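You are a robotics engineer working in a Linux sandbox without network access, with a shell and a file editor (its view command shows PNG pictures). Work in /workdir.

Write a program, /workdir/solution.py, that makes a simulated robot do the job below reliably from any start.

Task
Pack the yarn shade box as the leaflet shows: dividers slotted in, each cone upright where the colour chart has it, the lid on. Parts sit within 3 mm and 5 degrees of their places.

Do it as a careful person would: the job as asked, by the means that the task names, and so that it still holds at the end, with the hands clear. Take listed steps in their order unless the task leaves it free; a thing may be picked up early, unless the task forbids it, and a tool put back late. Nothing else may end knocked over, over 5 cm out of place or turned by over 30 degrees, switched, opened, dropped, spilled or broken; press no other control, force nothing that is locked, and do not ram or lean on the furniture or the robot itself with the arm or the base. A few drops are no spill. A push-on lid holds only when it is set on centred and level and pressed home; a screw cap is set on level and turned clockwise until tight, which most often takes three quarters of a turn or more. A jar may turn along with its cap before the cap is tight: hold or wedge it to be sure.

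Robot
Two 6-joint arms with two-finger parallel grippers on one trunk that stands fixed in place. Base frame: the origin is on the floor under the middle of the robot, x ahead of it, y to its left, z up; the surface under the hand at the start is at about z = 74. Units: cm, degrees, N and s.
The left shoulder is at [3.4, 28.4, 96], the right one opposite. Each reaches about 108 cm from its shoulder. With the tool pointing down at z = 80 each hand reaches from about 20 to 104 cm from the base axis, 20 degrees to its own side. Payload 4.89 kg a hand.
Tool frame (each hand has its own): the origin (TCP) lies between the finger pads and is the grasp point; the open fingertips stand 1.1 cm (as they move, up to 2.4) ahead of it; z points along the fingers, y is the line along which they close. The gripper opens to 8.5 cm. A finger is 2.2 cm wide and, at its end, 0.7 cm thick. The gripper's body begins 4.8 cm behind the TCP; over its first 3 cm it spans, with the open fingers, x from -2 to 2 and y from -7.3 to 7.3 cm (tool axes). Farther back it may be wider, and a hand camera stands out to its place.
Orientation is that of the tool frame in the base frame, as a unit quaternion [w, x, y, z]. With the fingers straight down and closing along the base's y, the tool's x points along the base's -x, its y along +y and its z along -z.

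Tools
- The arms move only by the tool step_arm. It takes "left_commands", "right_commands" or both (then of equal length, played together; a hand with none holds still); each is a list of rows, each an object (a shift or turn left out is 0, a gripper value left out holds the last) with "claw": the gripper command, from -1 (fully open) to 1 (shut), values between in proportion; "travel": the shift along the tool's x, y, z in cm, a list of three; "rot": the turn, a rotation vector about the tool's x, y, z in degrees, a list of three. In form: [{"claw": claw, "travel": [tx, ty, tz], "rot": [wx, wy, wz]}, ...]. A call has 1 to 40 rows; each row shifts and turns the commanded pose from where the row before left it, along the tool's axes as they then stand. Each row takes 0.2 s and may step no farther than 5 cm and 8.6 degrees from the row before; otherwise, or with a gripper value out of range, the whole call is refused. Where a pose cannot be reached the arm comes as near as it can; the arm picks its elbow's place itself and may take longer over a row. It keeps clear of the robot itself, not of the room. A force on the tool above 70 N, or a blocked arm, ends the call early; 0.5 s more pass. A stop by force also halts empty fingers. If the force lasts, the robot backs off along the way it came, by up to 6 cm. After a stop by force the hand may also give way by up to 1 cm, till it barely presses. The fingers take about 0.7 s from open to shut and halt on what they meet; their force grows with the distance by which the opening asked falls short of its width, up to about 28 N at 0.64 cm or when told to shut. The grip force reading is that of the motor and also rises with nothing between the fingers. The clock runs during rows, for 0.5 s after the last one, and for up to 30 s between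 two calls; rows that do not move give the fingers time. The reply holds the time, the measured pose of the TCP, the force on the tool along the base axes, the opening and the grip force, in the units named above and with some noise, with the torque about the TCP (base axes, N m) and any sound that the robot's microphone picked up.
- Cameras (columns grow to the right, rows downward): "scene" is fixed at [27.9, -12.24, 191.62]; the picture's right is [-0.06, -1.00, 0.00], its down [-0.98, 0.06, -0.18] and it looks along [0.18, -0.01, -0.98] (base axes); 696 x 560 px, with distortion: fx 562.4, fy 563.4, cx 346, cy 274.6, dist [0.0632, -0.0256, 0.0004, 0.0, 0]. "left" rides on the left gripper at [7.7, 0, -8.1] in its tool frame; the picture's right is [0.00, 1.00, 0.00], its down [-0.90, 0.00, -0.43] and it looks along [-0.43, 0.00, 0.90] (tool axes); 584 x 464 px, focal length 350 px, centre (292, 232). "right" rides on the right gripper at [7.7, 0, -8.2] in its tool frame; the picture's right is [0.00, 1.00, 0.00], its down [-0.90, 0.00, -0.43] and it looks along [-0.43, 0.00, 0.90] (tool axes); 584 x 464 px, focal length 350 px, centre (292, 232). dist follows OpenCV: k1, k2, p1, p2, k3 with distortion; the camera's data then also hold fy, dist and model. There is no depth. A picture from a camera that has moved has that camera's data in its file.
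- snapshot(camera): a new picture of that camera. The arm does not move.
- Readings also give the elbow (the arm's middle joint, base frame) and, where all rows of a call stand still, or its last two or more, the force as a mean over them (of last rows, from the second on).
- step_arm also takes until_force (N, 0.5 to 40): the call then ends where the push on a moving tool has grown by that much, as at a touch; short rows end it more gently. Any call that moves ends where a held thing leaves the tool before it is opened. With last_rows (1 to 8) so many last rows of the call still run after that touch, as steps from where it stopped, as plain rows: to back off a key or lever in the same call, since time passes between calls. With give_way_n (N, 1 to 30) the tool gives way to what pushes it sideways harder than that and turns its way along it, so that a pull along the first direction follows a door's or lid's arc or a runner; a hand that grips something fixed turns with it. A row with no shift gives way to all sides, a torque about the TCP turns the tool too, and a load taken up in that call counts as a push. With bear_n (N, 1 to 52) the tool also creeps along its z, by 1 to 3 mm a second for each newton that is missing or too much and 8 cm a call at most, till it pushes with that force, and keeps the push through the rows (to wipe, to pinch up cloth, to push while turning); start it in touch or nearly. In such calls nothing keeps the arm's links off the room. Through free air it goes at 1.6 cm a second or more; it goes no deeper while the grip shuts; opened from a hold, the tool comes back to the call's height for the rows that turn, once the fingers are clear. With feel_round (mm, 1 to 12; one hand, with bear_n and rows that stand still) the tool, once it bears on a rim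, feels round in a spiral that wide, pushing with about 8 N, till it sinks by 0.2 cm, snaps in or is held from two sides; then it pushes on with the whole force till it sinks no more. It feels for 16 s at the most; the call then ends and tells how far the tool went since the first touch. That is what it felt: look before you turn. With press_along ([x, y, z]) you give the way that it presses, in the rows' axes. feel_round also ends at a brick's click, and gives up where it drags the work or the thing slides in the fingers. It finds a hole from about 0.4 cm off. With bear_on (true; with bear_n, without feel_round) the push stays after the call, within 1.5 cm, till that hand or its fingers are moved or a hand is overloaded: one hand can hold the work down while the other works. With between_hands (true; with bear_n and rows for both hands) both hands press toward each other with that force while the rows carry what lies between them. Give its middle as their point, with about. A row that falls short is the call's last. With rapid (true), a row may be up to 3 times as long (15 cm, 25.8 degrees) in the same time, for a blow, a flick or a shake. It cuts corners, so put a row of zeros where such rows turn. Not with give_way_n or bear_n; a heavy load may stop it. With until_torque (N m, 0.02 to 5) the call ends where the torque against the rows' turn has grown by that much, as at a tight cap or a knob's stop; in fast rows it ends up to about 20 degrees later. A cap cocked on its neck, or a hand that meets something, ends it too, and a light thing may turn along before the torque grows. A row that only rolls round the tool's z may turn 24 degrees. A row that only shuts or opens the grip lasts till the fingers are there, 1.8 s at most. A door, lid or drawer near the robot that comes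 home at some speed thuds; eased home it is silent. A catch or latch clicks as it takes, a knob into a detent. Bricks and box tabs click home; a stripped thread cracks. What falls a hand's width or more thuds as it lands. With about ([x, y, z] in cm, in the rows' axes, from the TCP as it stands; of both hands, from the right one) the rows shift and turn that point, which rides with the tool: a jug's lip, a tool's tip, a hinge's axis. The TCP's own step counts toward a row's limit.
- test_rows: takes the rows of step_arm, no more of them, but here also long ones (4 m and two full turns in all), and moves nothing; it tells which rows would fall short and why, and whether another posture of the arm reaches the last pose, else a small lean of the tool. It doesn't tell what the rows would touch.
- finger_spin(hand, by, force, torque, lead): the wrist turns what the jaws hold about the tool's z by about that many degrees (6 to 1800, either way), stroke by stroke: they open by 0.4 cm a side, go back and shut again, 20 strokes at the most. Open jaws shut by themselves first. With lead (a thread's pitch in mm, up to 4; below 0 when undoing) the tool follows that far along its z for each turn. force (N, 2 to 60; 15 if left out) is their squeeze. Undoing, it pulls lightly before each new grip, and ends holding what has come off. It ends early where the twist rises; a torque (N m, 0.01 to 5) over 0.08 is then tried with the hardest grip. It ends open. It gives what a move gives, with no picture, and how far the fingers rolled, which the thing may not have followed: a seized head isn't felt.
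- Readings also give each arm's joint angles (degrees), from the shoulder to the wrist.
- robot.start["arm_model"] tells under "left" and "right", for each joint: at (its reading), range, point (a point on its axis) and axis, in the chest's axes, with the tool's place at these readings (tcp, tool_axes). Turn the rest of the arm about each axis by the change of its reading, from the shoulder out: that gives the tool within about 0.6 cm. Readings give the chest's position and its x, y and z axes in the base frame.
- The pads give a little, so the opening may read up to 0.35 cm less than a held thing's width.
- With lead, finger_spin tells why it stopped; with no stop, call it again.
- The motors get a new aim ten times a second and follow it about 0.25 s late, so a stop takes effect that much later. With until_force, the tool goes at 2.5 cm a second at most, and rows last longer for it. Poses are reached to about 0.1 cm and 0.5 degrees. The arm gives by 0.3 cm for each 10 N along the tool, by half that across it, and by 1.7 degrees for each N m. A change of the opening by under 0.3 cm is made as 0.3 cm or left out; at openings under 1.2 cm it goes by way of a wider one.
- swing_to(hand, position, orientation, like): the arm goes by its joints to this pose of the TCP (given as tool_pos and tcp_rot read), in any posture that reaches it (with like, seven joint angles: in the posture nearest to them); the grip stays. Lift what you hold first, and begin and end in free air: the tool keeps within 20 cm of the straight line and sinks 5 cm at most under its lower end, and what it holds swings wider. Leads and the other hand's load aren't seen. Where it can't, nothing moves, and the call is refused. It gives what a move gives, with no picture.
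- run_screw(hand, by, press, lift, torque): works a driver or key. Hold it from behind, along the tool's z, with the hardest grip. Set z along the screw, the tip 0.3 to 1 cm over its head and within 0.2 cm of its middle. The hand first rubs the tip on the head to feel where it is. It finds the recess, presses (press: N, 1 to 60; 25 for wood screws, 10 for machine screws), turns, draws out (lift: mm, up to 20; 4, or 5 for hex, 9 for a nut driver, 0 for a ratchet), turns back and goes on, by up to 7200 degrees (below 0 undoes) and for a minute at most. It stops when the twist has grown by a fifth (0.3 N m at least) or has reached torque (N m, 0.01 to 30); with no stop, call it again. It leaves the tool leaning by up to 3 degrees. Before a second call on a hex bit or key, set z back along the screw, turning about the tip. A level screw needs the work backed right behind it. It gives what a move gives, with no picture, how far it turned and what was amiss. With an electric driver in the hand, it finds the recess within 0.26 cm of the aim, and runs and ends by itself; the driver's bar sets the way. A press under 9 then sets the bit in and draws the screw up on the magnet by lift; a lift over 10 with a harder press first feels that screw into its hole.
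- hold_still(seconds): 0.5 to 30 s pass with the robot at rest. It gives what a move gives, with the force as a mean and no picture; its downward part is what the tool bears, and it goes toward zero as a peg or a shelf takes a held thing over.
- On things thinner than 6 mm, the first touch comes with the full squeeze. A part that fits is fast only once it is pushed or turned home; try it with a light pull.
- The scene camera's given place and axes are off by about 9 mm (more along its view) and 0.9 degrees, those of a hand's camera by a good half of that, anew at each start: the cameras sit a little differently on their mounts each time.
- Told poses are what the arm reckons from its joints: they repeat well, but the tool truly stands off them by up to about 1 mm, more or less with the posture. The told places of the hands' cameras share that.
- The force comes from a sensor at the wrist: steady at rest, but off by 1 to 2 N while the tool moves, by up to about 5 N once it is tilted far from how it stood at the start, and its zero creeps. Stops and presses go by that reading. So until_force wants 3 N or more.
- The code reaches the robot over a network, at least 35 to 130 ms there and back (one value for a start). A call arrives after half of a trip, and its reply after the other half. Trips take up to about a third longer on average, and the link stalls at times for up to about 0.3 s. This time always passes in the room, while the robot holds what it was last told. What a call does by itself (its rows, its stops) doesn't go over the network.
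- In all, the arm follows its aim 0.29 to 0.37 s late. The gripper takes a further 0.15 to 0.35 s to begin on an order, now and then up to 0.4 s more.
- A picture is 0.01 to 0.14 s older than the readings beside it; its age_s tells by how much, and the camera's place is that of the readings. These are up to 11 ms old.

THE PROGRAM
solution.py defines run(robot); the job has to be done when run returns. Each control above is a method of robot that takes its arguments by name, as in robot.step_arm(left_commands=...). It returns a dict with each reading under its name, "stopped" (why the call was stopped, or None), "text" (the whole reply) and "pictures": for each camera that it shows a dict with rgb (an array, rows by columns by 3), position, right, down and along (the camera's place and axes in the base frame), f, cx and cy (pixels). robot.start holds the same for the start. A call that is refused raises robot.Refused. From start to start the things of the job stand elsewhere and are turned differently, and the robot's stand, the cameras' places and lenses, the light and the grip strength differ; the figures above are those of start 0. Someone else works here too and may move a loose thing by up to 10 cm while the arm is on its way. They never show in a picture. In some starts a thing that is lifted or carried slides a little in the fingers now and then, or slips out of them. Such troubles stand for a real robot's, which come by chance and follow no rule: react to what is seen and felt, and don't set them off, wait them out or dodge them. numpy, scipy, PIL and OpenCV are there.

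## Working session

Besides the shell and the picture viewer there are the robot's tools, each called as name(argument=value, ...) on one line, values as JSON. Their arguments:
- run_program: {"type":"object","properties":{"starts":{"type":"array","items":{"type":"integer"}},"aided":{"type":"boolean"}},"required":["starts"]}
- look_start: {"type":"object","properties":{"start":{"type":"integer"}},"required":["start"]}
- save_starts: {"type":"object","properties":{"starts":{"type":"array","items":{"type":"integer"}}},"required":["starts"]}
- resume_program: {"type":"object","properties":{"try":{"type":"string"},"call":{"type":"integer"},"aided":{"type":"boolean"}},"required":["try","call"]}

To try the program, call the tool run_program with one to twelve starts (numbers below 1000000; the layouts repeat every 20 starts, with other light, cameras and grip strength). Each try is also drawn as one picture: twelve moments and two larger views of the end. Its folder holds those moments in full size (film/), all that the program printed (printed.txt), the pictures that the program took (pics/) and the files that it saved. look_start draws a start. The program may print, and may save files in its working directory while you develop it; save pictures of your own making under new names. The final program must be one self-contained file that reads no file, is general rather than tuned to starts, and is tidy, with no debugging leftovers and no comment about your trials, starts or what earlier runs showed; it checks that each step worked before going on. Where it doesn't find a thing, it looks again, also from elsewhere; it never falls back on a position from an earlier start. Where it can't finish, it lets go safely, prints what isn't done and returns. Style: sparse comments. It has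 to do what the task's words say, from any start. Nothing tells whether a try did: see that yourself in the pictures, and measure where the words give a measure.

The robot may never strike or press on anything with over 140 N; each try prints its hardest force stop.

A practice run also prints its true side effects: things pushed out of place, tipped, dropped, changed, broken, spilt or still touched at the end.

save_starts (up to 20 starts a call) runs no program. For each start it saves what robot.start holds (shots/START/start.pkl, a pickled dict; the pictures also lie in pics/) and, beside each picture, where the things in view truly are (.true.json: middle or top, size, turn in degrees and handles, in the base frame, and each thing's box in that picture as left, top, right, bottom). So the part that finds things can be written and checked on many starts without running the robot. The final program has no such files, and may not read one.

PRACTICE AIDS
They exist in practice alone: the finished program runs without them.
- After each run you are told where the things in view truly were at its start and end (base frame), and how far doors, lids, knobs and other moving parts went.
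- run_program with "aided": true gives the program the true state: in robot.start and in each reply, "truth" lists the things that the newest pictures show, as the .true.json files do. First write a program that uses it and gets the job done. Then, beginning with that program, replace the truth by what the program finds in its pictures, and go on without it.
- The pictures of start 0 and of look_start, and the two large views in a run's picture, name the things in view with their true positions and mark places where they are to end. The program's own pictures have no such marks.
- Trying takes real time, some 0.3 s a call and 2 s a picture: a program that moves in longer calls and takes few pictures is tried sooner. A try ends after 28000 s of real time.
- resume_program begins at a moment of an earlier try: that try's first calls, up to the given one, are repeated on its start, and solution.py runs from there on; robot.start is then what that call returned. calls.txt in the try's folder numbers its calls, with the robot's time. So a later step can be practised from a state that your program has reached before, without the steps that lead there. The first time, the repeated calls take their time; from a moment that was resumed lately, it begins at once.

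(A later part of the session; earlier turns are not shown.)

```bash
cd /workdir; cat src/c_view.py src/d_find.py
```

```text
class View:
    """A picture of a hand camera, with the geometry to measure in it."""

    def __init__(self, picture, arm):
        self.arm, self.opening = arm, arm.opening
        axes = np.array([picture[k] for k in ("right", "down", "along")]).T
        self.tool = Pose(arm.pose.p, axes @ CAMERA_AXES.T)
        self.told = Pose(self.tool(CAMERA_PLACE), axes)
        self.rgb = cv2.GaussianBlur(np.asarray(picture["rgb"], np.float32), (0, 0), 0.7)
        self.grey = self.rgb @ np.float32([0.55, 0.3, 0.15])
        self.f, self.centre = picture["f"], np.array([picture["cx"], picture["cy"]]) - 0.5
        self.camera = self.told.nudged(arm.mount)
        self.clear = np.zeros(self.grey.shape, np.uint8)
        self.clear[4:-4, 4:-4] = 1
        self.hide_fingers()

    def hide_fingers(self):
        tip, gap = fingertip(self.opening), self.opening / 2
        grow = 0.1 if self.arm.mount.any() else 0.5
        for side in (-1, 1):
            for sections in (((1.1, gap, gap + 0.7, tip), (1.1, gap, gap + 0.8, tip - 3.8)),
                             ((0.8, gap + 0.5, gap + 1.3, tip - 0.8), (1.5, gap, gap + 2.0, tip - 4.2)),
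                             ((1.5, gap + 0.2, gap + 1.8, tip - 4.0), (1.9, gap + 0.2, gap + 5.5, tip - 6.3))):
                corners = [(s * (x + grow), side * y, z + grow) for x, near, far, z in sections
                           for s in (-1, 1) for y in (near - grow, far + grow)]
                self.hide(self.tool(corners))

    def hide(self, corners):
        pixels = np.clip(self.project(corners), -3000, 3000).astype(np.int32)
        cv2.fillConvexPoly(self.clear, cv2.convexHull(pixels), 0)

    def without(self, things):
        """A copy in which these things count as hidden."""
        view = copy(self)
        view.clear = self.clear.copy()
        for thing in things:
            for piece in thing.pieces:
                view.hide(thing.pose(piece.corners))
        return view

    def project(self, points):
        q = (np.asarray(points) - self.camera.p) @ self.camera.R
        return q[..., :2] / np.maximum(q[..., 2:], 0.01) * self.f + self.centre

    def ray(self, pixels):
        q = (np.asarray(pixels) - self.centre) / self.f
        return np.concatenate([q, np.ones_like(q[..., :1])], -1) @ self.camera.R.T

    def on_plane(self, pixels, z):
        ray = self.ray(pixels)
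        return self.camera.p + ray * ((z - self.camera.p[2]) / np.minimum(ray[..., 2:], -1e-3))

    def sample(self, image, pixels):
        shape = pixels.shape[:-1]
        grid = np.clip(pixels, -9, 9999).astype(np.float32).reshape(-1, shape[-1], 2)
        return cv2.remap(image, grid, None, cv2.INTER_LINEAR).reshape(shape + image.shape[2:])

    def colours(self, points):
        """The colours at the points, and which of them can be seen."""
        pixels = self.project(points)
        return self.sample(self.rgb, pixels), self.sample(self.clear, pixels) > 0

    def edges(self, points, along, toward, reach, coloured=False):
        """Seeks each model edge within reach pixels; the bright side lies in the toward direction."""
        pixels = self.project(points)
        tangent = unit(self.project(points + 0.05 * along) - pixels)
        normal = tangent[:, ::-1] * [1, -1]
        normal *= np.sign(((self.project(points + 0.05 * toward) - pixels) * normal).sum(1))[:, None]
        offsets = np.arange(-reach - 1.5, reach + 1.6, 0.5)
        line = pixels[:, None] + offsets[:, None] * normal[:, None]
        image = self.rgb if coloured else self.grey
        profile = sum(self.sample(image, line + k * tangent[:, None]) for k in (-1.5, 0, 1.5)) / 3
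        slope = profile[:, 4:] - profile[:, :-4]
        if coloured:
            slope = np.linalg.norm(slope, axis=2)
        offsets, rows = offsets[2:-2], np.arange(len(points))
        peaks = (slope[:, 1:-1] >= slope[:, :-2]) & (slope[:, 1:-1] >= slope[:, 2:])
        best = (slope[:, 1:-1] * peaks * (1 - 0.5 * np.abs(offsets[1:-1]) / reach)).argmax(1)
        a, b, c = (slope[rows, best + k] for k in range(3))
        shift = offsets[best + 1] + np.clip(0.25 * (a - c) / np.minimum(a - 2 * b + c, -1e-6), -0.3, 0.3)
        found = pixels + shift[:, None] * normal
        visible = (self.sample(self.clear, pixels) > 0) & (self.sample(self.clear, found) > 0)
        return found, normal, visible, visible & peaks[rows, best] & (b > 7)


def segments(*lines, spacing=0.45):
    """Edge points from (start, end, toward the bright side)."""
    parts = []
    for start, end, toward in lines:
        start, end = np.array(start, float), np.array(end, float)
        points = np.linspace(start, end, max(2, int(np.linalg.norm(end - start) / spacing) + 1))
        parts.append([points, np.tile(unit(end - start), (len(points), 1)), np.tile(toward, (len(points), 1))])
    return np.concatenate(parts, axis=1)


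def rectangle(half, z, inward=1, margin=0.5):
    a, b = half
    return segments(*[((margin - a, s * b, z), (a - margin, s * b, z), -s * inward * Y) for s in (-1, 1)],
                    *[((s * a, margin - b, z), (s * a, b - margin, z), -s * inward * X) for s in (-1, 1)])


def circle(radius, z, count=32):
    angle = np.arange(count) * 2 * np.pi / count
    out = np.c_[np.cos(angle), np.sin(angle), 0 * angle]
    return np.array([radius * out + z * Z, np.cross(Z, out), -out])


def placed(model, pose):
    return pose(model[0]), model[1] @ pose.R.T, model[2] @ pose.R.T


def tamed(errors, scale):
    """Residuals whose squares follow Cauchy's loss."""
    return np.copysign(scale * np.sqrt(np.log1p((errors / scale) ** 2)), errors)


def fit(views, model, pose, slack, reaches=(6, 3, 2), coloured=False):
    """Fits a model's edges to the views; slack is how far each of the pose's six values may go.

    The model may be a function of view and pose. Returns the pose and the share of visible edge that agrees.
    """
    slack = np.array(slack, float)
    free, x = slack > 0, np.zeros(6)

    def errors(values):
        x[free] = values
        now = pose.nudged(x)
        return np.concatenate([((view.project(now(edges[0])) - found) * normal).sum(1)[good]
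                               for view, edges, (found, normal, _, good) in zip(views, models, seen)])

    for reach in reaches:
        models = [model(view, pose.nudged(x)) if callable(model) else model for view in views]
        seen = [view.edges(*placed(edges, pose.nudged(x)), reach, coloured) for view, edges in zip(views, models)]
        if sum(s[3].sum() for s in seen) < 8:
            return pose, 0.0
        stiffness = 0.1 * np.sqrt(sum(s[3].sum() for s in seen)) / slack[free]
        solved = least_squares(lambda v: np.r_[tamed(errors(v), reach / 4), stiffness * v], x[free],
                               x_scale=1.0, max_nfev=15, ftol=1e-4)
        agreeing = (np.abs(errors(solved.x)) < 1.0).sum()
    return pose.nudged(x), agreeing / sum(s[2].sum() for s in seen)


def best_fit(fits):
    return max(fits, key=lambda found: found[1])


def plan_view(view, centre, radius, z, cell, yaw=0.0):
    """Points of a square grid on a level plane: columns along the yaw's x, rows along its y."""
    ticks = np.arange(-radius, radius + cell / 2, cell)
    R = turn(yaw * Z)
    points = np.r_[centre[:2], z] + ticks[None, :, None] * R[:, 0] + ticks[:, None, None] * R[:, 1]
    return points, view.project(points)


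def offset(image, rows, columns):
    return np.roll(image, (-int(round(rows)), -int(round(columns))), (0, 1))


def ridges(grey, clear, gap):
    """How clearly each cell lies on a bright strip that runs along the rows, and where that is known."""
    light = cv2.blur(np.log(grey + 12), (3, 1))
    known = clear * offset(clear, gap, 0) * offset(clear, -gap, 0)
    rise = light - np.maximum(offset(light, gap, 0), offset(light, -gap, 0))
    return np.clip(rise / 0.15, 0, 1) * known, known


def run_mean(image, length):
    return cv2.blur(image, (int(length) | 1, 1), borderType=cv2.BORDER_CONSTANT)


RIM_EDGES = np.concatenate([rectangle(OUTER, RIM), rectangle(INNER, RIM, -1)], axis=1)
LID_EDGES = np.concatenate([rectangle(LID, LID_HEIGHT), circle(KNOB_R, KNOB_TOP)], axis=1)
LEVEL = (3, 3, 0, 0, 0, 10)


def card_edges(length):
    """The top face of a divider, whose frame lies in the middle of that face."""
    end = length / 2 - 0.5
    return segments(*[((-end, s * CARD / 2, 0), (end, s * CARD / 2, 0), -s * Y) for s in (-1, 1)])


def held_edge(view, card):
    """The top edge of a held divider that faces away from the camera, before the fingers."""
    side = -np.sign(card.inverse()(view.camera.p)[1])
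    return segments(((-1.4, side * CARD / 2, 0), (-7.6, side * CARD / 2, 0), -side * Y), spacing=0.15)


def card_shift(view, card, length, search=1.5):
    """How far along itself a divider lies off the pose, by its ends and notches; None if they don't show."""
    marks = [(-length / 2, 1), (length / 2, -1)]
    if length == LONG:
        marks += [(n * PITCH + s * 0.32, s) for n in (-1, 0, 1) for s in (-1, 1)]
    step = 0.04
    along = np.arange(-length / 2 - search - 1, length / 2 + search + 1, step)
    pixels = view.project(card(along[None, :, None] * X + np.array([-0.06, 0, 0.06])[:, None, None] * Y))
    light = np.log(view.sample(view.grey, pixels).mean(0) + 12)
    slope = np.gradient(gaussian_filter1d(light, 2.5)) / step
    slope *= minimum_filter1d(view.sample(view.clear, pixels).min(0), 13)
    shifts = np.arange(-search, search, step)
    curves = np.array([sign * np.interp(at + shifts, along, slope) for at, sign in marks])
    best = np.clip(curves, -1, 1.5).sum(0).argmax()
    near = np.abs(shifts - shifts[best]) < 0.25
    weights = [np.maximum(c[near] - c[near].max() / 2, 0) for c in curves if c[near].max() > 0.3]
    if len(weights) < (2 if length == LONG else 1):
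        return None
    return float(np.mean([w @ shifts[near] / w.sum() for w in weights]))


def fit_card(view, card, length, reach=5):
    """Refines the pose of a standing divider; None if it is not there."""
    card, share = fit([view], card_edges(length), card, (0, 3, 0, 0, 0, 5), (reach, 3, 2))
    shift = card_shift(view, card, length)
    return card @ Pose(shift * X) if share > 0.5 and shift is not None else None


def find_box(view, centre, radius):
    """The box's pose up to a half turn, or None."""
    cell, z, guesses = 0.3, view.arm.table + RIM, []
    a, b = (np.array(OUTER) + INNER) / 2 / cell
    for yaw in np.arange(0, 90, 2.0):
        points, pixels = plan_view(view, centre, radius + 16, z, cell, yaw)
        grey, clear = view.sample(view.grey, pixels), np.float32(view.sample(view.clear, pixels))
        maps = ridges(grey, clear, 2), ridges(grey.T.copy(), clear.T.copy(), 2)
        for quarter in (0, 1):
            scores, weights = [], []
            for way, (length, away) in enumerate(((a, b), (b, a))):
                for store, image in zip((scores, weights), maps[way ^ quarter]):
                    mean = run_mean(image, 2 * length)
                    store += [offset(mean, s * away, 0).T if way ^ quarter else offset(mean, s * away, 0)
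                              for s in (-1, 1)]
            total = sum(scores) / (sum(weights) + 0.8)
            at = np.unravel_index(total.argmax(), total.shape)
            guesses.append((total[at], flat(points[at] - RIM * Z, yaw + 90 * quarter)))
    slack = (3, 3, 0.2, 0.2, 0.2, 10) if view.arm.mount.any() else (3, 3, 1, 1, 1, 10)
    pose, share = best_fit(fit([view], RIM_EDGES, pose, slack) for _, pose in sorted(guesses, key=lambda c: -c[0])[:3])
    return level(pose, view.arm.table) if share > 0.6 and sum(walls_seen(view, pose)) >= 3 else None


def level(box, table):
    return flat(np.r_[box(RIM * Z)[:2], table], box.yaw)


def walls_seen(view, box):
    """How many of the box's short and of its long walls show their rim where the pose has it."""
    points, along, toward = placed(RIM_EDGES, box)
    found, normal, _, good = view.edges(points, along, toward, 2)
    good &= np.abs(((view.project(points) - found) * normal).sum(1)) < 1.3
    return [sum((good & (side * RIM_EDGES[0][:, k] > INNER[k] - 0.1)).sum() >= 16 for side in (-1, 1))
            for k in (0, 1)]


def calibrate(arm, views, box):
    """Finds the camera's true seat on the hand, and the table's height, from several views of the box."""
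    x = np.r_[arm.mount, np.zeros(4)]

    def apply(values):
        for view in views:
            view.camera = view.told.nudged(values[:6])
        return box.nudged(np.r_[values[6:9], 0, 0, values[9]])

    def errors(values):
        points = apply(values)(RIM_EDGES[0])
        return np.concatenate([((view.project(points) - found) * normal).sum(1)[good]
                               for view, (found, normal, _, good) in zip(views, seen)])

    for reach in (14, 7, 3, 2):
        model = placed(RIM_EDGES, apply(x))
        seen = [view.edges(*model, reach) for view in views]
        x = least_squares(lambda v: np.r_[errors(v), v[:6], 10 * v[8]], x, loss="soft_l1", f_scale=0.3).x
    agreeing = (np.abs(errors(x)) < 1).sum() / sum(s[2].sum() for s in seen)
    return x[:6], apply(x), agreeing


def label_evidence(view, box):
    """Positive if the label is seen on the -y wall or is missing from the +y wall, else negative."""
    evidence = 0.0
    eye = box.inverse()(view.camera.p)
    for side in (-1, 1):
        if (side * eye[1] - OUTER[1]) / eye[2] > 0.2:
            points = [(x, side * OUTER[1], z) for x in np.linspace(-5.5, 5.5, 23) for z in (1.6, 3.5)]
            rgb, seen = view.colours(box(points))
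            if seen.sum() > 25:
                red = rgb[seen, 0] > 1.6 * rgb[seen, 1:].max(1)
                evidence -= side * (2 * red.mean() - 1)
    return evidence


def find_cards(view, centre, radius):
    """The dividers that stand in the rack, as (length, pose)."""
    cell, found = 0.15, []
    for yaw in np.arange(0, 180, 1.5):
        points, pixels = plan_view(view, centre, radius + 12, view.arm.table + RACK_TOP, cell, yaw)
        ridge, known = ridges(view.sample(view.grey, pixels), np.float32(view.sample(view.clear, pixels)), 3)
        for length in (LONG, SHORT):
            score = length * run_mean(ridge - 0.5 * known, length / cell)
            for _ in range(6):
                row, column = np.unravel_index(score.argmax(), score.shape)
                if score[row, column] < 0.27 * length:
                    break
                found.append((score[row, column], length, flat(points[row, column], yaw)))
                score[max(row - 8, 0):row + 9, max(column - 80, 0):column + 81] = 0
    cards, tried = [], []
    for _, length, pose in sorted(found, key=lambda c: -c[0]):
        if not any(np.all(np.abs(other.inverse()(pose.p)[:2]) < (12, 1.5)) for other in tried):
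            tried.append(pose)
            pose = fit_card(view, pose, length)
            if pose and view.colours(pose([length / 2 * X, -length / 2 * X]))[1].all():
                cards.append((length, pose))
    return cards


def find_lid(view, centre, radius, z):
    """The pose of the level lid whose lower edge is at height z, or None."""
    for knob in find_discs(view, centre, radius, z + KNOB_TOP, KNOB_R):
        poses = [flat(knob - KNOB_TOP * Z, yaw) for yaw in range(0, 180, 2)]
        pose = max(poses, key=lambda pose: view.edges(*placed(LID_EDGES, pose), 2, True)[3].sum())
        pose, share = fit([view], LID_EDGES, pose, LEVEL, (3, 2), coloured=True)
        if share > 0.6:
            return pose
    return None


def lid_slide(before, view, held):
    """How the lid has moved in the fingers, by its lettering, since the view just before it was gripped; or None."""
    old, new = (np.uint8(np.minimum(100 * v.grey / cv2.GaussianBlur(v.grey + 5, (0, 0), 12), 255)) for v in (before, view))
    pixels = cv2.goodFeaturesToTrack(old, 200, 0.2, 7, mask=cv2.erode(before.clear & view.clear, np.ones((25, 25))))
    if pixels is None:
        return None
    moved = cv2.calcOpticalFlowPyrLK(old, new, pixels, None, maxLevel=4)[0][:, 0]
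    lid = before.tool @ held
    points = lid.inverse()(before.on_plane(pixels[:, 0], lid.p[2] + LID_HEIGHT))
    keep = np.all(np.abs(points[:, :2]) < (9, 7), axis=1) & (np.linalg.norm(points[:, :2], axis=1) > 2.8)

    def errors(values):
        return (view.project((view.tool @ held).nudged(values)(points)) - moved)[keep].ravel()

    values = np.zeros(6)
    for scale in (3, 0.4) if keep.sum() > 20 else ():
        values = least_squares(errors, values, loss="cauchy", f_scale=scale).x
    return Pose().nudged(values) if (np.abs(errors(values)) < 0.7).sum() > max(keep.sum(), 40) else None


def find_discs(view, centre, radius, z, size):
    """Middles of tan discs of that radius at height z: the cones' cores or the lid's knob."""
    cell = size / 7
    points, pixels = plan_view(view, centre, radius + 2 * size, z, cell)
    colour = cv2.GaussianBlur(np.log(view.sample(view.rgb, pixels) + 10), (0, 0), 0.8)
    middle = cv2.blur(colour, (5, 5))
    score = np.zeros(colour.shape[:2], np.float32)
    for x, y, _ in circle(1, 0, 16)[0]:
        inside, outside = (np.linalg.norm(offset(colour, r * y, r * x) - middle, axis=2) for r in (4.8, 9.2))
        score += (np.minimum(outside / 0.25, 1) - np.minimum(inside / 0.2, 1.5)) / 16
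    warm, yellow = middle[..., 0] - middle[..., 1], middle[..., 1] - middle[..., 2]
    score *= (warm > 0.05) & (warm < 0.42) & (yellow > 0.1) & (yellow < 0.62) & (view.sample(view.clear, pixels) > 0)
    peaks = (score > 0.4) & (score == cv2.dilate(score, np.ones((15, 15), np.uint8)))
    discs = []
    for point in points[peaks]:
        pose, share = fit([view], circle(size, 0), Pose(point), (1, 1, 0, 0, 0, 0), (3, 2), coloured=True)
        if share > 0.6 and view.colours(pose(circle(size, 0)[0]))[1].mean() > 0.7:
            discs.append(pose.p)
    return discs


def shade_of(view, top):
    """The yarn's colour on the shoulder of an upright cone, relative to its core, which is lit alike."""
    ring = top + circle(1.17, SHOULDER - CONE_HEIGHT)[0]
    apart = np.linalg.norm(view.on_plane(view.project(ring), top[2]) - top, axis=1)
    toward = (ring - top)[:, :2] @ (view.camera.p - top)[:2]
    rgb, seen = view.colours(ring)
    use = seen & (apart > CORE_R + 0.25) & (toward >= np.median(toward))
    if use.sum() < 4:
        return None
    core = np.median(view.colours(top + circle(0.4, 0, 12)[0])[0], axis=0)
    return np.log((np.median(rgb[use], axis=0) + 0.15 * core.mean()) / (core + 0.15 * core.mean()))


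def outline(eye, top, bottom):
    """The outline of a frustum about z, seen from the eye; its ends are given as (radius, z)."""
    upper, lower = circle(*top), circle(*bottom)
    normal = np.cross(upper[1], upper[0] - lower[0])
    front = ((eye - upper[0]) * normal).sum(1) > 0
    parts = [upper[:, front != (eye[2] > top[1])], lower[:, front != (eye[2] < bottom[1])]]
    flare = (bottom[0] - top[0]) / (top[1] - bottom[1])
    cosine = (top[0] + flare * (top[1] - eye[2])) / max(np.hypot(*eye[:2]), 1e-6)
    for side in (-1, 1) if abs(cosine) < 1 else ():
        out = turn((bearing(eye) + side * np.degrees(np.arccos(cosine))) * Z) @ X
        parts.append(segments((top[0] * out + top[1] * Z, bottom[0] * out + bottom[1] * Z, -out), spacing=0.3))
    return np.concatenate(parts, axis=1)


def cone_edges(view, cone, depth):
    """The outlines of a cone's core and yarn, down to that depth below its top, where its frame lies."""
    eye, step = cone.inverse()(view.camera.p), SHOULDER - CONE_HEIGHT
    parts = [outline(eye, (CORE_R, 0), (CORE_R, step)), outline(eye, (SHOULDER_R, step), (HEM_R, HEM - CONE_HEIGHT))]
    near, far = (0, 1) if eye[2] > step else (1, 0)
    hull = cv2.convexHull(np.float32(view.project(cone(parts[near][0]))))
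    parts[far] = parts[far][:, [cv2.pointPolygonTest(hull, tuple(pixel), True) < -2
                                for pixel in view.project(cone(parts[far][0]))]]
    edges = np.concatenate(parts, axis=1)
    return edges[:, edges[0][:, 2] >= -depth]
```

```bash
cd /workdir; cat src/e_things.py src/f_search.py src/g_grip.py
```

```text
class Slab:
    def __init__(self, half, low, high, paint=NAVY, middle=(0, 0)):
        self.low, self.high = np.r_[np.subtract(middle, half), low], np.r_[np.add(middle, half), high]
        self.corners = np.array(list(product(*zip(self.low, self.high))))
        self.paint = paint

    def contains(self, points):
        return np.all((points > self.low) & (points < self.high), axis=1)

    def skin(self, spacing):
        """Rows of surface point, normal times area, paint."""
        size, rows = self.high - self.low, []
        counts = np.ceil(size / spacing)
        ticks = [low + (np.arange(n) + 0.5) * s / n for low, s, n in zip(self.low, size, counts)]
        for axis, (sign, end) in product(range(3), ((-1, self.low), (1, self.high))):
            points = list(product(*ticks[:axis], [end[axis]], *ticks[axis + 1:]))
            normal = sign * np.eye(3)[axis] * size.prod() / size[axis] / len(points)
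            rows += [[*point, *normal, self.paint] for point in points]
        return np.array(rows)


class Lathe:
    def __init__(self, *profile):
        """The profile runs from the top to the bottom as (radius, z, paint up to there)."""
        self.profile = np.array(profile, float)
        self.corners = np.concatenate([circle(r, z, 12)[0] for r, z, _ in profile])
        self.paint = int(profile[len(profile) // 2][2])

    def contains(self, points):
        radius, z, _ = self.profile.T
        return np.hypot(*points.T[:2]) < np.interp(-points[:, 2], -z, radius, 0, 0)

    def skin(self, spacing):
        rows = []
        for start, end in zip(self.profile, self.profile[1:]):
            rings = int(np.ceil(np.linalg.norm((end - start)[:2]) / spacing))
            dr, dz, _ = (end - start) / rings
            for ring in np.arange(rings) + 0.5:
                radius = start[0] + ring * dr
                points, _, inward = circle(radius, start[1] + ring * dz, int(2 * np.pi * radius / spacing) + 2)
                normals = (dr * Z + dz * inward) * 2 * np.pi * radius / len(points)
                rows.append(np.c_[points, normals, np.full(len(points), end[2])])
        return np.concatenate(rows)


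class Thing:
    """A rigid thing with its last known pose; sure tells whether it is still taken to be there."""

    def __init__(self, name, *pieces):
        self.name, self.pieces = name, pieces
        self.pose, self.sure, self.packed = None, False, False
        self.points = self.skin(0.4)[:, :3]
        self.middle = (self.points.min(0) + self.points.max(0)) / 2

    def skin(self, spacing):
        return np.concatenate([piece.skin(spacing) for piece in self.pieces])

    def seen_at(self, pose):
        self.pose, self.sure = pose, True

    @property
    def centre(self):
        return self.pose(self.middle)

    @property
    def standing(self):
        return self.pose.R[2, 2] > 1 - 1e-9


def new_box():
    half, middle = np.subtract(OUTER, INNER) / 2, np.add(OUTER, INNER) / 2
    walls = [Slab((half[0], OUTER[1]), FLOOR, RIM, CREAM, (s * middle[0], 0)) for s in (-1, 1)]
    walls += [Slab((OUTER[0], half[1]), FLOOR, RIM, CREAM, (0, s * middle[1])) for s in (-1, 1)]
    return Thing("box", *walls, Slab(BASE, 0, FLOOR))


# The tool's pose in a part's frame before and after the fingers shut; press is a further way to feel forward.
Grip = namedtuple("Grip", "start seat width cost press")


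def grip_at(tips, width, cost, skew=0.0, press=0.0):
    """A grip by the pose of the shut fingertips. With skew, shutting turns the part by that angle."""
    ahead = fingertip(width)
    return Grip((tips @ Pose(R=turn(skew * X))).backed(ahead), tips.backed(ahead), width, cost, press)


def grips_from_above(lowest, width, yaws, tilts):
    """Grips on something round, with the fingertips no lower than that."""
    return [grip_at(Pose((lowest + 1.1 * np.sin(np.radians(abs(tilt)))) * Z, tool_axes(yaw, tilt)), width, abs(tilt) / 20)
            for yaw, tilt in product(yaws, tilts)]


class Part(Thing):
    """A thing to pack. Each kind gives its grips, its edges in any posture and its crown, the edges from above.

    slack is its freedom when it stands, play the slope of its x and y axes that still counts as standing,
    grain the spacing of the surface points by which it is searched for, and weight is in newtons.
    """
    spins = (0, 180)

    def righted(self, views, pose):
        return pose

    def clashes(self, pose, things):
        """Whether much of the part would lie inside those things."""
        skin = self.skin(self.grain)
        points = pose(skin[:, :3] - CARD / 2 * unit(skin[:, 3:6]))
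        inside = [piece.contains(thing.pose.inverse()(points)) for thing in things for piece in thing.pieces]
        return np.any(inside, axis=0).mean() > 0.3

    def stood(self, pose):
        return flat(pose.p, pose.yaw) if pose.R[2, 2] > 0 and np.all(np.abs(pose.R[2, :2]) < self.play) else pose


class Card(Part):
    """A divider. Its frame lies in the middle of its top edge, x along it."""
    slack, play, grain, weight = (0, 3, 0, 0, 0, 5), (0.022, 0.18), 1.2, 0.5
    upturned = Pose(-CARD_HEIGHT * Z, turn(180 * X))

    def __init__(self, length, x, y):
        name = "long divider" if length == LONG else "short divider"
        super().__init__(name, Slab((length / 2, CARD / 2), -CARD_HEIGHT, 0, CREAM))
        self.length = length
        self.place = flat((x * PITCH, y * PITCH, FLOOR + CARD_HEIGHT), 0 if length == LONG else 90)
        self.grips = [*self.face_grips(), *self.edge_grips()]

    def face_grips(self):
        end, middle = self.length / 2, 0 if self.length == LONG else -0.7
        for yaw, tilt, depth, x in product((0, 180), (0, -20, 20, -38, 38), (2.1, 1.7, 1.2, 0.6),
                                           (0, -end / 2, end / 2, 2 - end, end - 1)):
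            tips = Pose().spun(yaw) @ Pose((middle + x, 0, -depth), tool_axes(0, tilt))
            for skew in (0, -20, 20):
                cost = 2.1 - depth + abs(skew) / 10 + 3 * bool(tilt or x) + abs(x) / 10
                yield grip_at(tips, CARD, cost, skew)
                yield grip_at(self.upturned @ tips, CARD, cost + 8, skew)

    def edge_grips(self):
        end = self.length / 2 - 1.3
        for face, yaw, roll, x in product((-90, 90), (0, 180), (0, -25, 25), (-5.5, 5.5, -end, end, 0)):
            sine, cosine = np.sin(np.radians(abs(roll))), np.cos(np.radians(roll))
            tips = Pose((x, 0, -CARD_HEIGHT / 2), turn(face * X)) @ Pose(R=tool_axes(yaw, 0, roll))
            cost = 5 + abs(roll) / 12 + abs(x) / 20 + 3 * (x == 0)
            yield grip_at(tips.backed(0.1 - sine * CARD_HEIGHT / 2), CARD_HEIGHT * cosine, cost, press=0.9)

    def crown(self, view, pose):
        return card_edges(self.length)

    def edges(self, view, pose):
        """The face toward the camera and, on a standing divider, the far side of its upper edge."""
        eye = pose.inverse()(view.camera.p)
        near, end, z = np.copysign(CARD / 2, eye[1]), self.length / 2 - 0.5, 0 if eye[2] > 0 else -CARD_HEIGHT
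        if abs(eye[1]) < 0.12 * abs(eye[2]):
            return np.array(placed(card_edges(self.length), Pose(z * Z)))
        face = Pose((0, near, -CARD_HEIGHT / 2), turn(90 * X))
        edges = np.array(placed(rectangle((self.length / 2, CARD_HEIGHT / 2), 0), face))
        if abs(pose.R[2, 2]) < 0.6:
            return edges
        return np.concatenate([edges, segments(((-end, -near, z), (end, -near, z), near * Y))], axis=1)

    def turns(self, rng, count):
        roll = rng.choice([0, 60, 90, 90, 120], count) + rng.normal(0, 8, count)
        return Rotation.from_euler("ZYX", np.c_[rng.uniform(0, 180, count), rng.normal(0, 9, count), roll], True)

    def righted(self, views, pose):
        """Tells the top edge from the bottom edge by the notches."""
        places, depth = ((-1, 0, 1), -0.9) if self.length == LONG else ((-0.5, 0.5), 0.9 - CARD_HEIGHT)
        points = np.array([[(n * PITCH + x, 0, depth + z) for x in np.linspace(-0.9, 0.9, 19)]
                           for n in places for z in (-0.4, 0, 0.4)])

        def notches(pose):
            total = 0.0
            for view in views:
                rgb, seen = view.colours(pose(points))
                light = np.log(rgb + 10)
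                odd = np.linalg.norm(light - light[:, [0]], axis=2), np.linalg.norm(light - light[:, [-1]], axis=2)
                total += np.minimum(np.minimum(*odd)[:, 5:-5].max(1), 0.5) @ seen.all(1)
            return total

        return max(pose, pose @ self.upturned, key=notches)


class Cone(Part):
    """A cone of yarn. Its frame lies on top of its core."""
    slack, play, grain, weight = (1, 1, 0, 0, 0, 0), (0.08, 0.08), 0.8, 0.8
    spins = range(0, 360, 15)
    grips = grips_from_above(-2.1, 3.05, spins, range(-32, 33, 8))
    grips += [grip_at(Pose(z * Z, tool_axes(spin, tilt)).backed(-past), width, cost - 3 * past + abs(abs(tilt) - 90) / 15)
              for (z, width, cost), past, spin, tilt in product(
                  ((-4.6, 4.0, 8), (-3.1, 3.6, 12), (-1.7, 3.2, 13)), (1.0, 0.4), spins,
                  (-180, -150, -120, -90, -60, 60, 90, 120, 150))]

    def __init__(self, shade):
        step, foot = SHOULDER - CONE_HEIGHT, 0.35 - CONE_HEIGHT
        super().__init__(NAMES[shade] + " cone", Lathe(
            (0, 0, TAN), (CORE_R, 0, TAN), (CORE_R, step, TAN), (SHOULDER_R, step, shade),
            (HEM_R, HEM - CONE_HEIGHT, shade), (FOOT_R, foot, shade), (FOOT_R, -CONE_HEIGHT, TAN),
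            (0, -CONE_HEIGHT, TAN)))
        self.shade = shade
        self.place = Pose(((shade % 4 - 1.5) * PITCH, (1 - shade // 4) * PITCH, FLOOR + CONE_HEIGHT))

    def crown(self, view, pose):
        boxed = pose.p[2] > view.arm.table + CONE_HEIGHT + FLOOR / 2
        return cone_edges(view, pose, FLOOR + CONE_HEIGHT - RIM if boxed else CONE_HEIGHT)

    def edges(self, view, pose):
        return cone_edges(view, pose, CONE_HEIGHT)

    def turns(self, rng, count):
        return Rotation.from_quat(rng.normal(size=(count, 4)))


class Lid(Part):
    """Its frame lies in the middle of its lower edge."""
    slack, play, grain, weight = LEVEL, (0.02, 0.026), 2.2, 2.1
    grips = grips_from_above(KNOB_TOP - 1.9, 2 * KNOB_R, (-90, 90), (0, -12, 12))
    place = Pose(FLOOR * Z)

    def __init__(self):
        knob = Lathe((0, KNOB_TOP, TAN), (KNOB_R, KNOB_TOP, TAN), (KNOB_R, LID_HEIGHT, TAN))
        super().__init__("lid", Slab(LID, 0, LID_HEIGHT), knob)

    def edges(self, view, pose):
        return LID_EDGES

    crown = edges

    def turns(self, rng, count):
        return Rotation.from_euler("ZYX", np.c_[rng.uniform(0, 180, count), rng.normal(0, 12, (count, 2))], True)


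def palette_of(views, box):
    """The RGB of every paint in this camera, from the rim and floor of the empty box and the bench around it."""
    def colour(half, z):
        samples = [view.colours(box(rectangle(half, z)[0])) for view in views]
        return np.median(np.concatenate([rgb[seen] for rgb, seen in samples]), axis=0)

    cream = colour(np.add(OUTER, INNER) / 2, RIM)
    return np.array([*PAINTS * cream, colour((5, 3), FLOOR), colour(np.add(BASE, 2.5), 0)])


def likeness(view, paints, others, width):
    """Maps from -1 to 1 of how well each paint explains the picture; other things count as unknown."""
    palette = view.arm.palette
    rgb, floor = view.rgb[::2, ::2], 0.14 * palette[CREAM].mean()
    apart = {}
    for paint in {*paints, CREAM, TAN, NAVY, BENCH}:
        light = np.clip(rgb.sum(2, keepdims=True) / palette[paint].sum(), 0.2, 1.6)
        apart[paint] = np.linalg.norm(np.log((rgb + floor) / (light * palette[paint] + floor)), axis=2)
    rivals = [apart[paint] for paint in apart if paint not in paints]
    rival = np.minimum(np.min(rivals, axis=0), 0.2)
    maps = {paint: np.float32(np.clip((rival - apart[paint]) / 0.04, -1, 1)) for paint in paints}
    for thing in others if NAVY not in paints else ():
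        for piece in thing.pieces:
            mask = np.zeros(rgb.shape[:2], np.uint8)
            pixels = np.clip(view.project(thing.pose(piece.corners)) / 2, -3000, 3000)
            cv2.fillConvexPoly(mask, cv2.convexHull(np.int32(pixels)), 1)
            mask = cv2.dilate(mask, np.ones((3, 3), np.uint8)) > 0
            for paint, image in maps.items() if piece.paint != NAVY else ():
                alike = np.linalg.norm(unit(palette[paint]) - unit(palette[piece.paint])) < 0.07
                image[mask] = np.clip(image[mask], -0.3, 0.1 if alike else 1)
    for paint, image in maps.items():
        image = cv2.GaussianBlur(image * view.clear[::2, ::2], (0, 0), 1.5)
        maps[paint] = image - 2 * np.maximum(cv2.GaussianBlur(image, (0, 0), width), 0)
    return maps


def search(views, part, others, centre, radius, lowest, rng):
    """The likeliest poses of a part near the centre, from the colours of its surface in all views."""
    skin = part.skin(part.grain)
    points, normals, paints = np.float32(skin[:, :3] - part.middle), np.float32(skin[:, 3:6]), skin[:, 6].astype(int)
    width = np.median(np.ptp(points, axis=0))
    maps = [likeness(view, set(paints), others, 0.4 * width * view.f / np.linalg.norm(view.camera.p - centre))
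            for view in views]

    def score(middles, turns):
        R, total = np.float32(turns.as_matrix()), 0.0
        world = points @ R.transpose(0, 2, 1) + np.float32(middles)[:, None]
        for view, images in zip(views, maps):
            toward = np.einsum("ni,nij->nj", unit(view.camera.p - middles), R)
            area, pixels = np.maximum(toward @ normals.T, 0), view.project(world) / 2
            for paint, image in images.items():
                total += (area[:, paints == paint] * view.sample(image, pixels[:, paints == paint])).sum(1)
        astray = np.maximum(np.linalg.norm((middles - centre)[:, :2], axis=1) - radius, 0)
        return total / len(views) - 10 * (np.maximum(lowest - world[..., 2].min(1), 0) + astray)

    cloud = centre + rng.uniform(-1, 1, (60000, 3)) * [radius, radius, 5]
    votes = sum(view.sample(images[part.pieces[0].paint], view.project(cloud.reshape(-1, 100, 3)) / 2).ravel()
                for view, images in zip(views, maps))
    turns = part.turns(rng, 3000)
    anchors = points[rng.integers(len(points), size=3000)] * 0.7
    middles = cloud[rng.choice(np.argsort(-votes)[:300], 3000)] - turns.apply(anchors)
    values = score(middles, turns)
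    reach = np.maximum(np.linalg.norm(np.abs(points).max(0) * (1 - np.eye(3)), axis=1), 2)
    for step, keep in zip(np.geomspace(1.2, 0.1, 24), np.geomspace(200, 8, 24).astype(int)):
        order = distinct(values, middles, turns, step)[:keep]
        brood = np.tile(order, 1000 // keep + 4)
        noise = rng.normal(0, step, (len(brood), 6)) * (rng.random((len(brood), 6)) < 0.5)
        noise[:len(order)] = 0
        middles = middles[brood] + turns[brood].apply(noise[:, :3])
        turns = turns[brood] * Rotation.from_rotvec(noise[:, 3:] / reach)
        values = score(middles, turns).reshape(-1, len(order))
        best = values.argmax(0) * len(order) + np.arange(len(order))
        values, middles, turns = values.max(0), middles[best], turns[best]
    return [(values[i], Pose(middles[i], turns[i].as_matrix()) @ Pose(-part.middle))
            for i in distinct(values, middles, turns, 1.0)]


def distinct(values, middles, turns, cell):
    """Indices from the best value down, without near copies."""
    order = np.argsort(-values)
    keys = np.round(np.c_[middles / (2 * cell), turns.apply(Z) * 1.5][order])
    return order[np.sort(np.unique(keys, axis=0, return_index=True)[1])]


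def unhidden(edges_of, cloud):
    """A model for fit without the edges that lie behind the cloud's points."""
    tree = cKDTree(cloud)

    def model(view, pose):
        edges = edges_of(view, pose)
        points = pose(edges[0])
        rays = points[:, None] + unit(view.camera.p - points)[:, None] * np.arange(0.5, 9, 0.3)[:, None]
        free = tree.query(rays, distance_upper_bound=0.3)[0].min(1) > 0.3
        return edges[:, free] if free.any() else edges
    return model


Plan = namedtuple("Plan", "cost arm part grip opening")


def hand(opening, width):
    """The space that a gripper takes in its tool's frame while it shuts from the opening to the width."""
    tip, gap = fingertip(width), opening / 2
    return [Slab((1.1, gap + 0.75), tip - 1.0, tip), Slab((1.1, gap + 1.4), tip - 2.4, tip - 1.0),
            Slab((1.5, gap + 2.0), tip - 4.2, tip - 2.4), Slab((2.0, max(gap + 3.1, 6)), -7.8, tip - 4.2),
            Slab((4.0, 4.5), -25, -7.8), Slab((2.5, 4.5), -25, -7.0, middle=CAMERA_PLACE[:2])]


def clearance(tool, slabs, cloud, table=-np.inf):
    points = tool.inverse()(cloud)
    gaps = [np.maximum(slab.low - points, points - slab.high).max(1).min(initial=9) for slab in slabs]
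    return min(*gaps, min(tool(slab.corners)[:, 2].min() for slab in slabs) - table)


def span(part, grip):
    """The opening that just admits the part, and the part's points that stand beside the gripper's body."""
    points = grip.start.inverse()(part.points)
    between = (np.abs(points[:, 0]) < 1.4) & (points[:, 2] < fingertip(grip.width) + grip.press)
    return max(2 * np.abs(points[between, 1]).max(initial=0), grip.width), part.points[points[:, 2] < -3]


def hover_for(arm, grasp):
    return grasp.backed(max(7.5, (arm.table + 12.5 - grasp.p[2]) / max(-grasp.R[2, 2], 0.6)))


def plan_grip(arm, part, cloud, spurned):
    """The cheapest reachable grip with room for the hand, or None. Grasps like the spurned ones cost more."""
    cloud = cloud[np.linalg.norm(cloud - part.centre, axis=1) < 12 + np.ptp(part.points[:, 0])]
    options, best = [], None
    for grip in part.grips:
        tool = part.pose @ grip.start
        if tool.lean < 52:
            failed = sum(np.linalg.norm(old.p - tool.p) < 1 and angle_of(old.R.T @ tool.R) < 20 for old in spurned)
            options.append((grip.cost + (tool.lean / 30) ** 2 + arm.twist(tool) / 120 + 2.5 * failed, grip, tool))
    for cost, grip, tool in sorted(options, key=lambda option: option[0]):
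        if best and cost >= best.cost:
            break
        width, beside = span(part, grip)
        obstacles = np.r_[cloud, part.pose(beside)]
        for margin, extra in ((1.6, 0), (0.8, 1)):
            room = clearance(tool, hand(width + margin, grip.width), obstacles, arm.table)
            total = cost + extra + max(1 - room, 0)
            if room > 0.12 and not (best and total >= best.cost) and arm.reaches(tool, hover_for(arm, tool)):
                best = Plan(total, arm, part, grip, width + margin)
    return best


def plan_handover(giver, taker):
    """The giver's pose and the taker's plan for passing the load on so that it can be stood up, or None."""
    part, first, options = giver.load, giver.held.inverse(), []
    body = first(np.concatenate([slab.skin(0.6)[:, :3] for slab in hand(giver.opening + 1.2, giver.opening)]))
    for grip in part.grips:
        a, b = first.R[:, 2], grip.start.R[:, 2]
        apart = np.degrees(np.arccos(np.clip(a @ b, -1, 1)))
        if grip.start.lean < 40 and 50 < apart < 112 and np.allclose(grip.start.R, grip.seat.R):
            up, across = -unit(a + b), giver.sign * unit(b - a)
            middle = Pose((first.p + grip.start.p) / 2, np.c_[np.cross(across, up), across, up]).inverse()
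            twist = abs(tool_angles(middle.R @ grip.start.R)[0])
            options.append((grip.cost + apart / 40 + twist / 200, grip, middle))
    for cost, grip, middle in sorted(options, key=lambda option: option[0])[:60]:
        width, beside = span(part, grip)
        if clearance(grip.start, hand(width + 1.6, grip.width), np.r_[body, beside]) > 0.4:
            for yaw, x in product((0, -25, 25), (54, 46, 62)):
                pose = flat((x, 0, giver.table + 17), yaw) @ middle
                grasp = pose @ grip.start
                if giver.reaches(pose @ first) and taker.reaches(grasp, hover_for(taker, grasp)):
                    return pose @ first, Plan(cost, taker, part, grip, width + 1.6)
    return None


def rim_in_sight(tool, box):
    """How many rim points of the short or of the long walls, whichever are fewer, the hand's camera would show."""
    q = (tool @ Pose(CAMERA_PLACE, CAMERA_AXES)).inverse()(box(RIM_EDGES[0]))
    column, row = (q[:, :2] / q[:, 2:]).T
    seen = (np.abs(column) < 0.78) & (row > -0.62) & (row < 0.2) & ((np.abs(column) > 0.2) | (row < -0.2))
    long = np.abs(RIM_EDGES[1][:, 0]) > 0.5
    return min(seen[long].sum(), seen[~long].sum())
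```

```bash
cd /workdir; cat src/h_scene.py
```

```text
class Scene:
    """Where things are, as far as the hand cameras have shown."""

    def __init__(self, robot):
        self.arms = self.left, self.right = Arm(robot, "left"), Arm(robot, "right")
        self.box, self.rack, self.lid = new_box(), Thing("rack", Slab((5, 6.8), 0, 1.6)), Lid()
        self.cards = [Card(LONG, 0, y) for y in (0.5, -0.5)] + [Card(SHORT, x, 0) for x in (-1, 0, 1)]
        self.cones = [Cone(shade) for shade in range(len(NAMES))]
        self.parts = [*self.cards, *self.cones, self.lid]
        self.area = self.lid_home = None
        self.rng = np.random.default_rng(0)

    def things(self, *but):
        left_out = [*but, self.left.load, self.right.load]
        return [thing for thing in (self.box, self.rack, *self.parts) if thing.sure and thing not in left_out]

    def cloud(self, *but):
        return np.concatenate([thing.pose(thing.points) for thing in self.things(*but)])

    def other(self, arm):
        return self.right if arm is self.left else self.left

    def use(self, arm):
        self.other(arm).park()
        return arm

    def arm_for(self, part, p):
        """Cones are the left arm's and the rest the right arm's, unless they lie well on the other side."""
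        arm = self.left if part in self.cones else self.right
        return arm if p[1] * arm.sign > -18 else self.other(arm)

    def near_box(self, points, margin=0.0):
        return bool(np.all(np.abs(self.box.pose.inverse()(points)[..., :2]) < np.add(BASE, margin), axis=-1).any())

    def move_box(self, pose):
        for part in self.parts:
            if part.packed:
                part.pose = pose @ self.box.pose.inverse() @ part.pose
        self.box.seen_at(pose)

    def survey_box(self, arm):
        spots = [np.array([x, y * arm.sign, arm.table + 4]) for x in (60, 48, 72) for y in (3, 32, -12)]
        for spot in [self.box.centre] + spots if self.box.sure else spots:
            view = arm.inspect(spot, 46, tilt=8)
            box = view and find_box(view.without([arm.load] if arm.load else []), spot, 26)
            if box:
                return self.move_box(like(box, self.box.pose.yaw) if self.box.sure else box)
        raise Failure("the box was not found")

    def track_box(self, *views):
        """Refines the box's pose; False unless a short and a long wall show about where they were."""
        loose = [part for part in self.parts if part.sure and not (part.packed and part in self.cards)]
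        views, table = [view.without(loose) for view in views], views[0].arm.table
        box, share = fit(views, RIM_EDGES, self.box.pose.at_height(table), LEVEL, (10, 4, 2))
        if share < 0.6 or not np.max([walls_seen(view, box) for view in views], axis=0).all():
            return False
        self.move_box(level(box, table))
        return True

    def prepare(self, arm):
        """Calibrates an arm's camera on the empty box and finds the box's labelled side."""
        self.survey_box(self.use(arm))
        centre, heading = self.box.pose(RIM * Z), arm.heading(self.box.pose.p)
        across, aside = heading + wrap(self.box.pose.yaw + 90 - heading, 180), 9 * turn(heading * Z) @ Y
        stances = [(across, -18, 0), (heading, 24, aside), (heading, 12, -aside),
                   (heading - 85, 0, 0), (heading + 85, 0, 0)]
        views = [arm.inspect(centre + shift, 29, yaw, tilt) for yaw, tilt, shift in sorted(stances, key=lambda s: s[0])]
        views = [view for view in views if view]
        require(len(views) > 2, "the box is out of sight")
        mount, box, agreeing = calibrate(arm, views, self.box.pose.at_height(arm.table))
        evidence = sum(label_evidence(view, box) for view in views)
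        require(agreeing > 0.75 and abs(evidence) > 0.4, "the box was not seen well enough")
        arm.mount, arm.table, arm.palette = mount, box.p[2], palette_of(views, box)
        self.box.seen_at(box if evidence > 0 else box.spun(180))
        return True

    def note_cones(self, view, spot):
        """Takes note of missing cones that stand on the table, the surest shades first."""
        sightings = []
        for top in find_discs(view, spot, 30, view.arm.table + CONE_HEIGHT, CORE_R):
            pose, share = fit([view], self.cones[0].edges, Pose(top), Cone.slack, (3, 2, 2), coloured=True)
            shade = shade_of(view, pose.p)
            if share > 0.6 and shade is not None and not self.near_box(top):
                distances = np.linalg.norm(SHADES - shade, axis=1)
                sightings.append((distances.min(), self.cones[distances.argmin()], pose))
        for distance, cone, pose in sorted(sightings, key=lambda sighting: sighting[0]):
            taken = any(known.sure and np.linalg.norm(known.pose.p - pose.p) < 2 for known in self.cones)
            if distance < 0.22 and not cone.sure and not taken:
                cone.seen_at(pose)

    def sort_shades(self, views):
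        """Corrects which of the standing cones is which, from their shades in these views."""
        cones = [cone for cone in self.cones if cone.sure and cone.standing]
        poses, costs = [cone.pose for cone in cones], 0.2 * (1 - np.eye(len(cones)))
        for view, (row, pose) in product(views, enumerate(poses)):
            shade = shade_of(view, pose.p)
            if shade is not None:
                costs[row] += [np.linalg.norm(SHADES[cone.shade] - shade) for cone in cones]
        for row, column in zip(*linear_sum_assignment(costs)):
            cones[column].pose = poses[row]

    def note_cards(self, view, spot):
        for length, pose in sorted(find_cards(view, spot, 20), key=lambda found: found[1].p[0]):
            taken = any(known.sure and np.linalg.norm(known.pose.p - pose.p) < 2 for known in self.cards)
            missing = [card for card in self.cards if card.length == length and not card.sure]
            if missing and not taken and not self.near_box(pose.p, 1):
                missing[0].seen_at(pose)

    def note_lid(self, view, spot):
        pose = find_lid(view, spot, 26, view.arm.table)
        if pose and not self.near_box(pose.p):
            self.lid.seen_at(pose)

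    def scan(self, arm, parts, note, distance, spots):
        for x, y in spots:
            if not all(part.sure for part in parts):
                spot = np.array([x, y, arm.table + 4])
                view = self.use(arm).inspect(spot, distance, tilt=8)
                if view:
                    note(view, spot)

    def survey_cones(self):
        self.scan(self.left, self.cones, self.note_cones, 36,
                  ((42, 0), (42, 25), (62, 12), (60, 42), (80, 38), (80, 8), (42, 45), (62, -12), (80, -10)))
        return True

    def survey_rest(self):
        arm = self.right
        self.scan(arm, self.cards, self.note_cards, 36, ((48, -33), (58, -28), (38, -33), (55, -45)))
        self.scan(arm, [self.lid], self.note_lid, 44, ((72, -35), (60, -40), (75, -20), (50, -30)))
        cards = [card.pose for card in self.cards if card.sure]
        if cards:
            self.rack.seen_at(flat(np.mean([card.p for card in cards], axis=0), cards[0].yaw).at_height(arm.table))
        self.area, self.lid_home = Delaunay(self.cloud()[::25, :2]), self.lid.pose
        return True

    def refit(self, views, part, reach=8):
        """The part's pose as the views have it, or None if it is not about where it was."""
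        edges, slack = (part.crown, part.slack) if part.standing else (part.edges, (0.1, 0.1, 0.1, 1, 1, 1))
        coloured = not (part.standing and part in self.cards)
        model = unhidden(edges, self.cloud(part))
        pose, share = best_fit(fit(views, model, part.pose, slack, (first, 3, 2), coloured) for first in (3, reach))
        return pose if share > 0.5 else None

    def identify(self, views, part, spot):
        """Seeks a part in any posture near the spot, first where it was left."""
        others, model = self.things(part), unhidden(part.edges, self.cloud(part))
        known = list(others)
        for attempt in range(0 if part.pose else 1, 4):
            guesses = search(views, part, others, spot, 16, views[0].arm.table, self.rng) if attempt else [(1, part.pose)]
            fits = []
            for value, guess in guesses[:8]:
                pose, share = fit(views, model, guess, (1, 1, 1, 15, 15, 15), (6, 3, 2), coloured=True)
                if value > 0 and not part.clashes(pose, known):
                    fits.append((value * share ** 2, share, pose))
            _, share, pose = max(fits, key=lambda found: found[0], default=(0, 0, None))
            if share > (0.7 if attempt else 0.8):
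                return part.seen_at(part.stood(part.righted(views, pose)))
            if attempt and pose:
                others.append(copy(part))
                others[-1].pose = pose

    def examine(self, arm, spot, sought):
        """Looks at a spot from several sides, seeks a part there and brings its neighbours up to date."""
        heading = arm.heading(spot)
        views = [arm.inspect(spot, 30, heading + yaw, tilt) or arm.inspect(spot, 30, heading + yaw / 2, tilt)
                 for yaw, tilt in ((-75, -12), (0, 16), (0, -16), (75, -12))]
        views = [view for view in views if view]
        if len(views) < 2:
            return
        self.track_box(*views)
        close = [part for part in self.parts
                 if sought not in (part, self.lid) and part.pose and np.linalg.norm(part.centre - spot) < 12]
        for part in close:
            if part.sure and not (part.packed and part in self.cards):
                pose = self.refit(views, part)
                part.pose, part.sure, part.packed = pose or part.pose, bool(pose), bool(pose) and part.packed
        sought.sure = False
        for part in [sought] + close:
            if not part.sure:
                self.identify(views, part, spot)

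    def hunt(self, part):
        """Looks for a part where it last was, then around there, then all over the table."""
        grid = [np.array([x, y, TABLE + 3]) for x in (42, 60, 78) for y in range(-45, 46, 18)]
        last = np.r_[part.centre[:2], TABLE + 3] if part.pose else grid[8]
        for spot in [last] + sorted(grid, key=lambda p: np.linalg.norm(p - last)):
            arm = self.use(self.arm_for(part, spot))
            view = part not in self.cards and arm.inspect(spot, 40, tilt=8)
            if view:
                (self.note_lid if part is self.lid else self.note_cones)(view, spot)
            if not part.sure:
                self.examine(arm, spot, part)
                if part.sure and np.linalg.norm((part.centre - spot)[:2]) > 9:
                    self.examine(arm, np.r_[part.centre[:2], spot[2]], part)
            if part.sure:
                return
        raise Unfinished(f"the {part.name} was not found")
```

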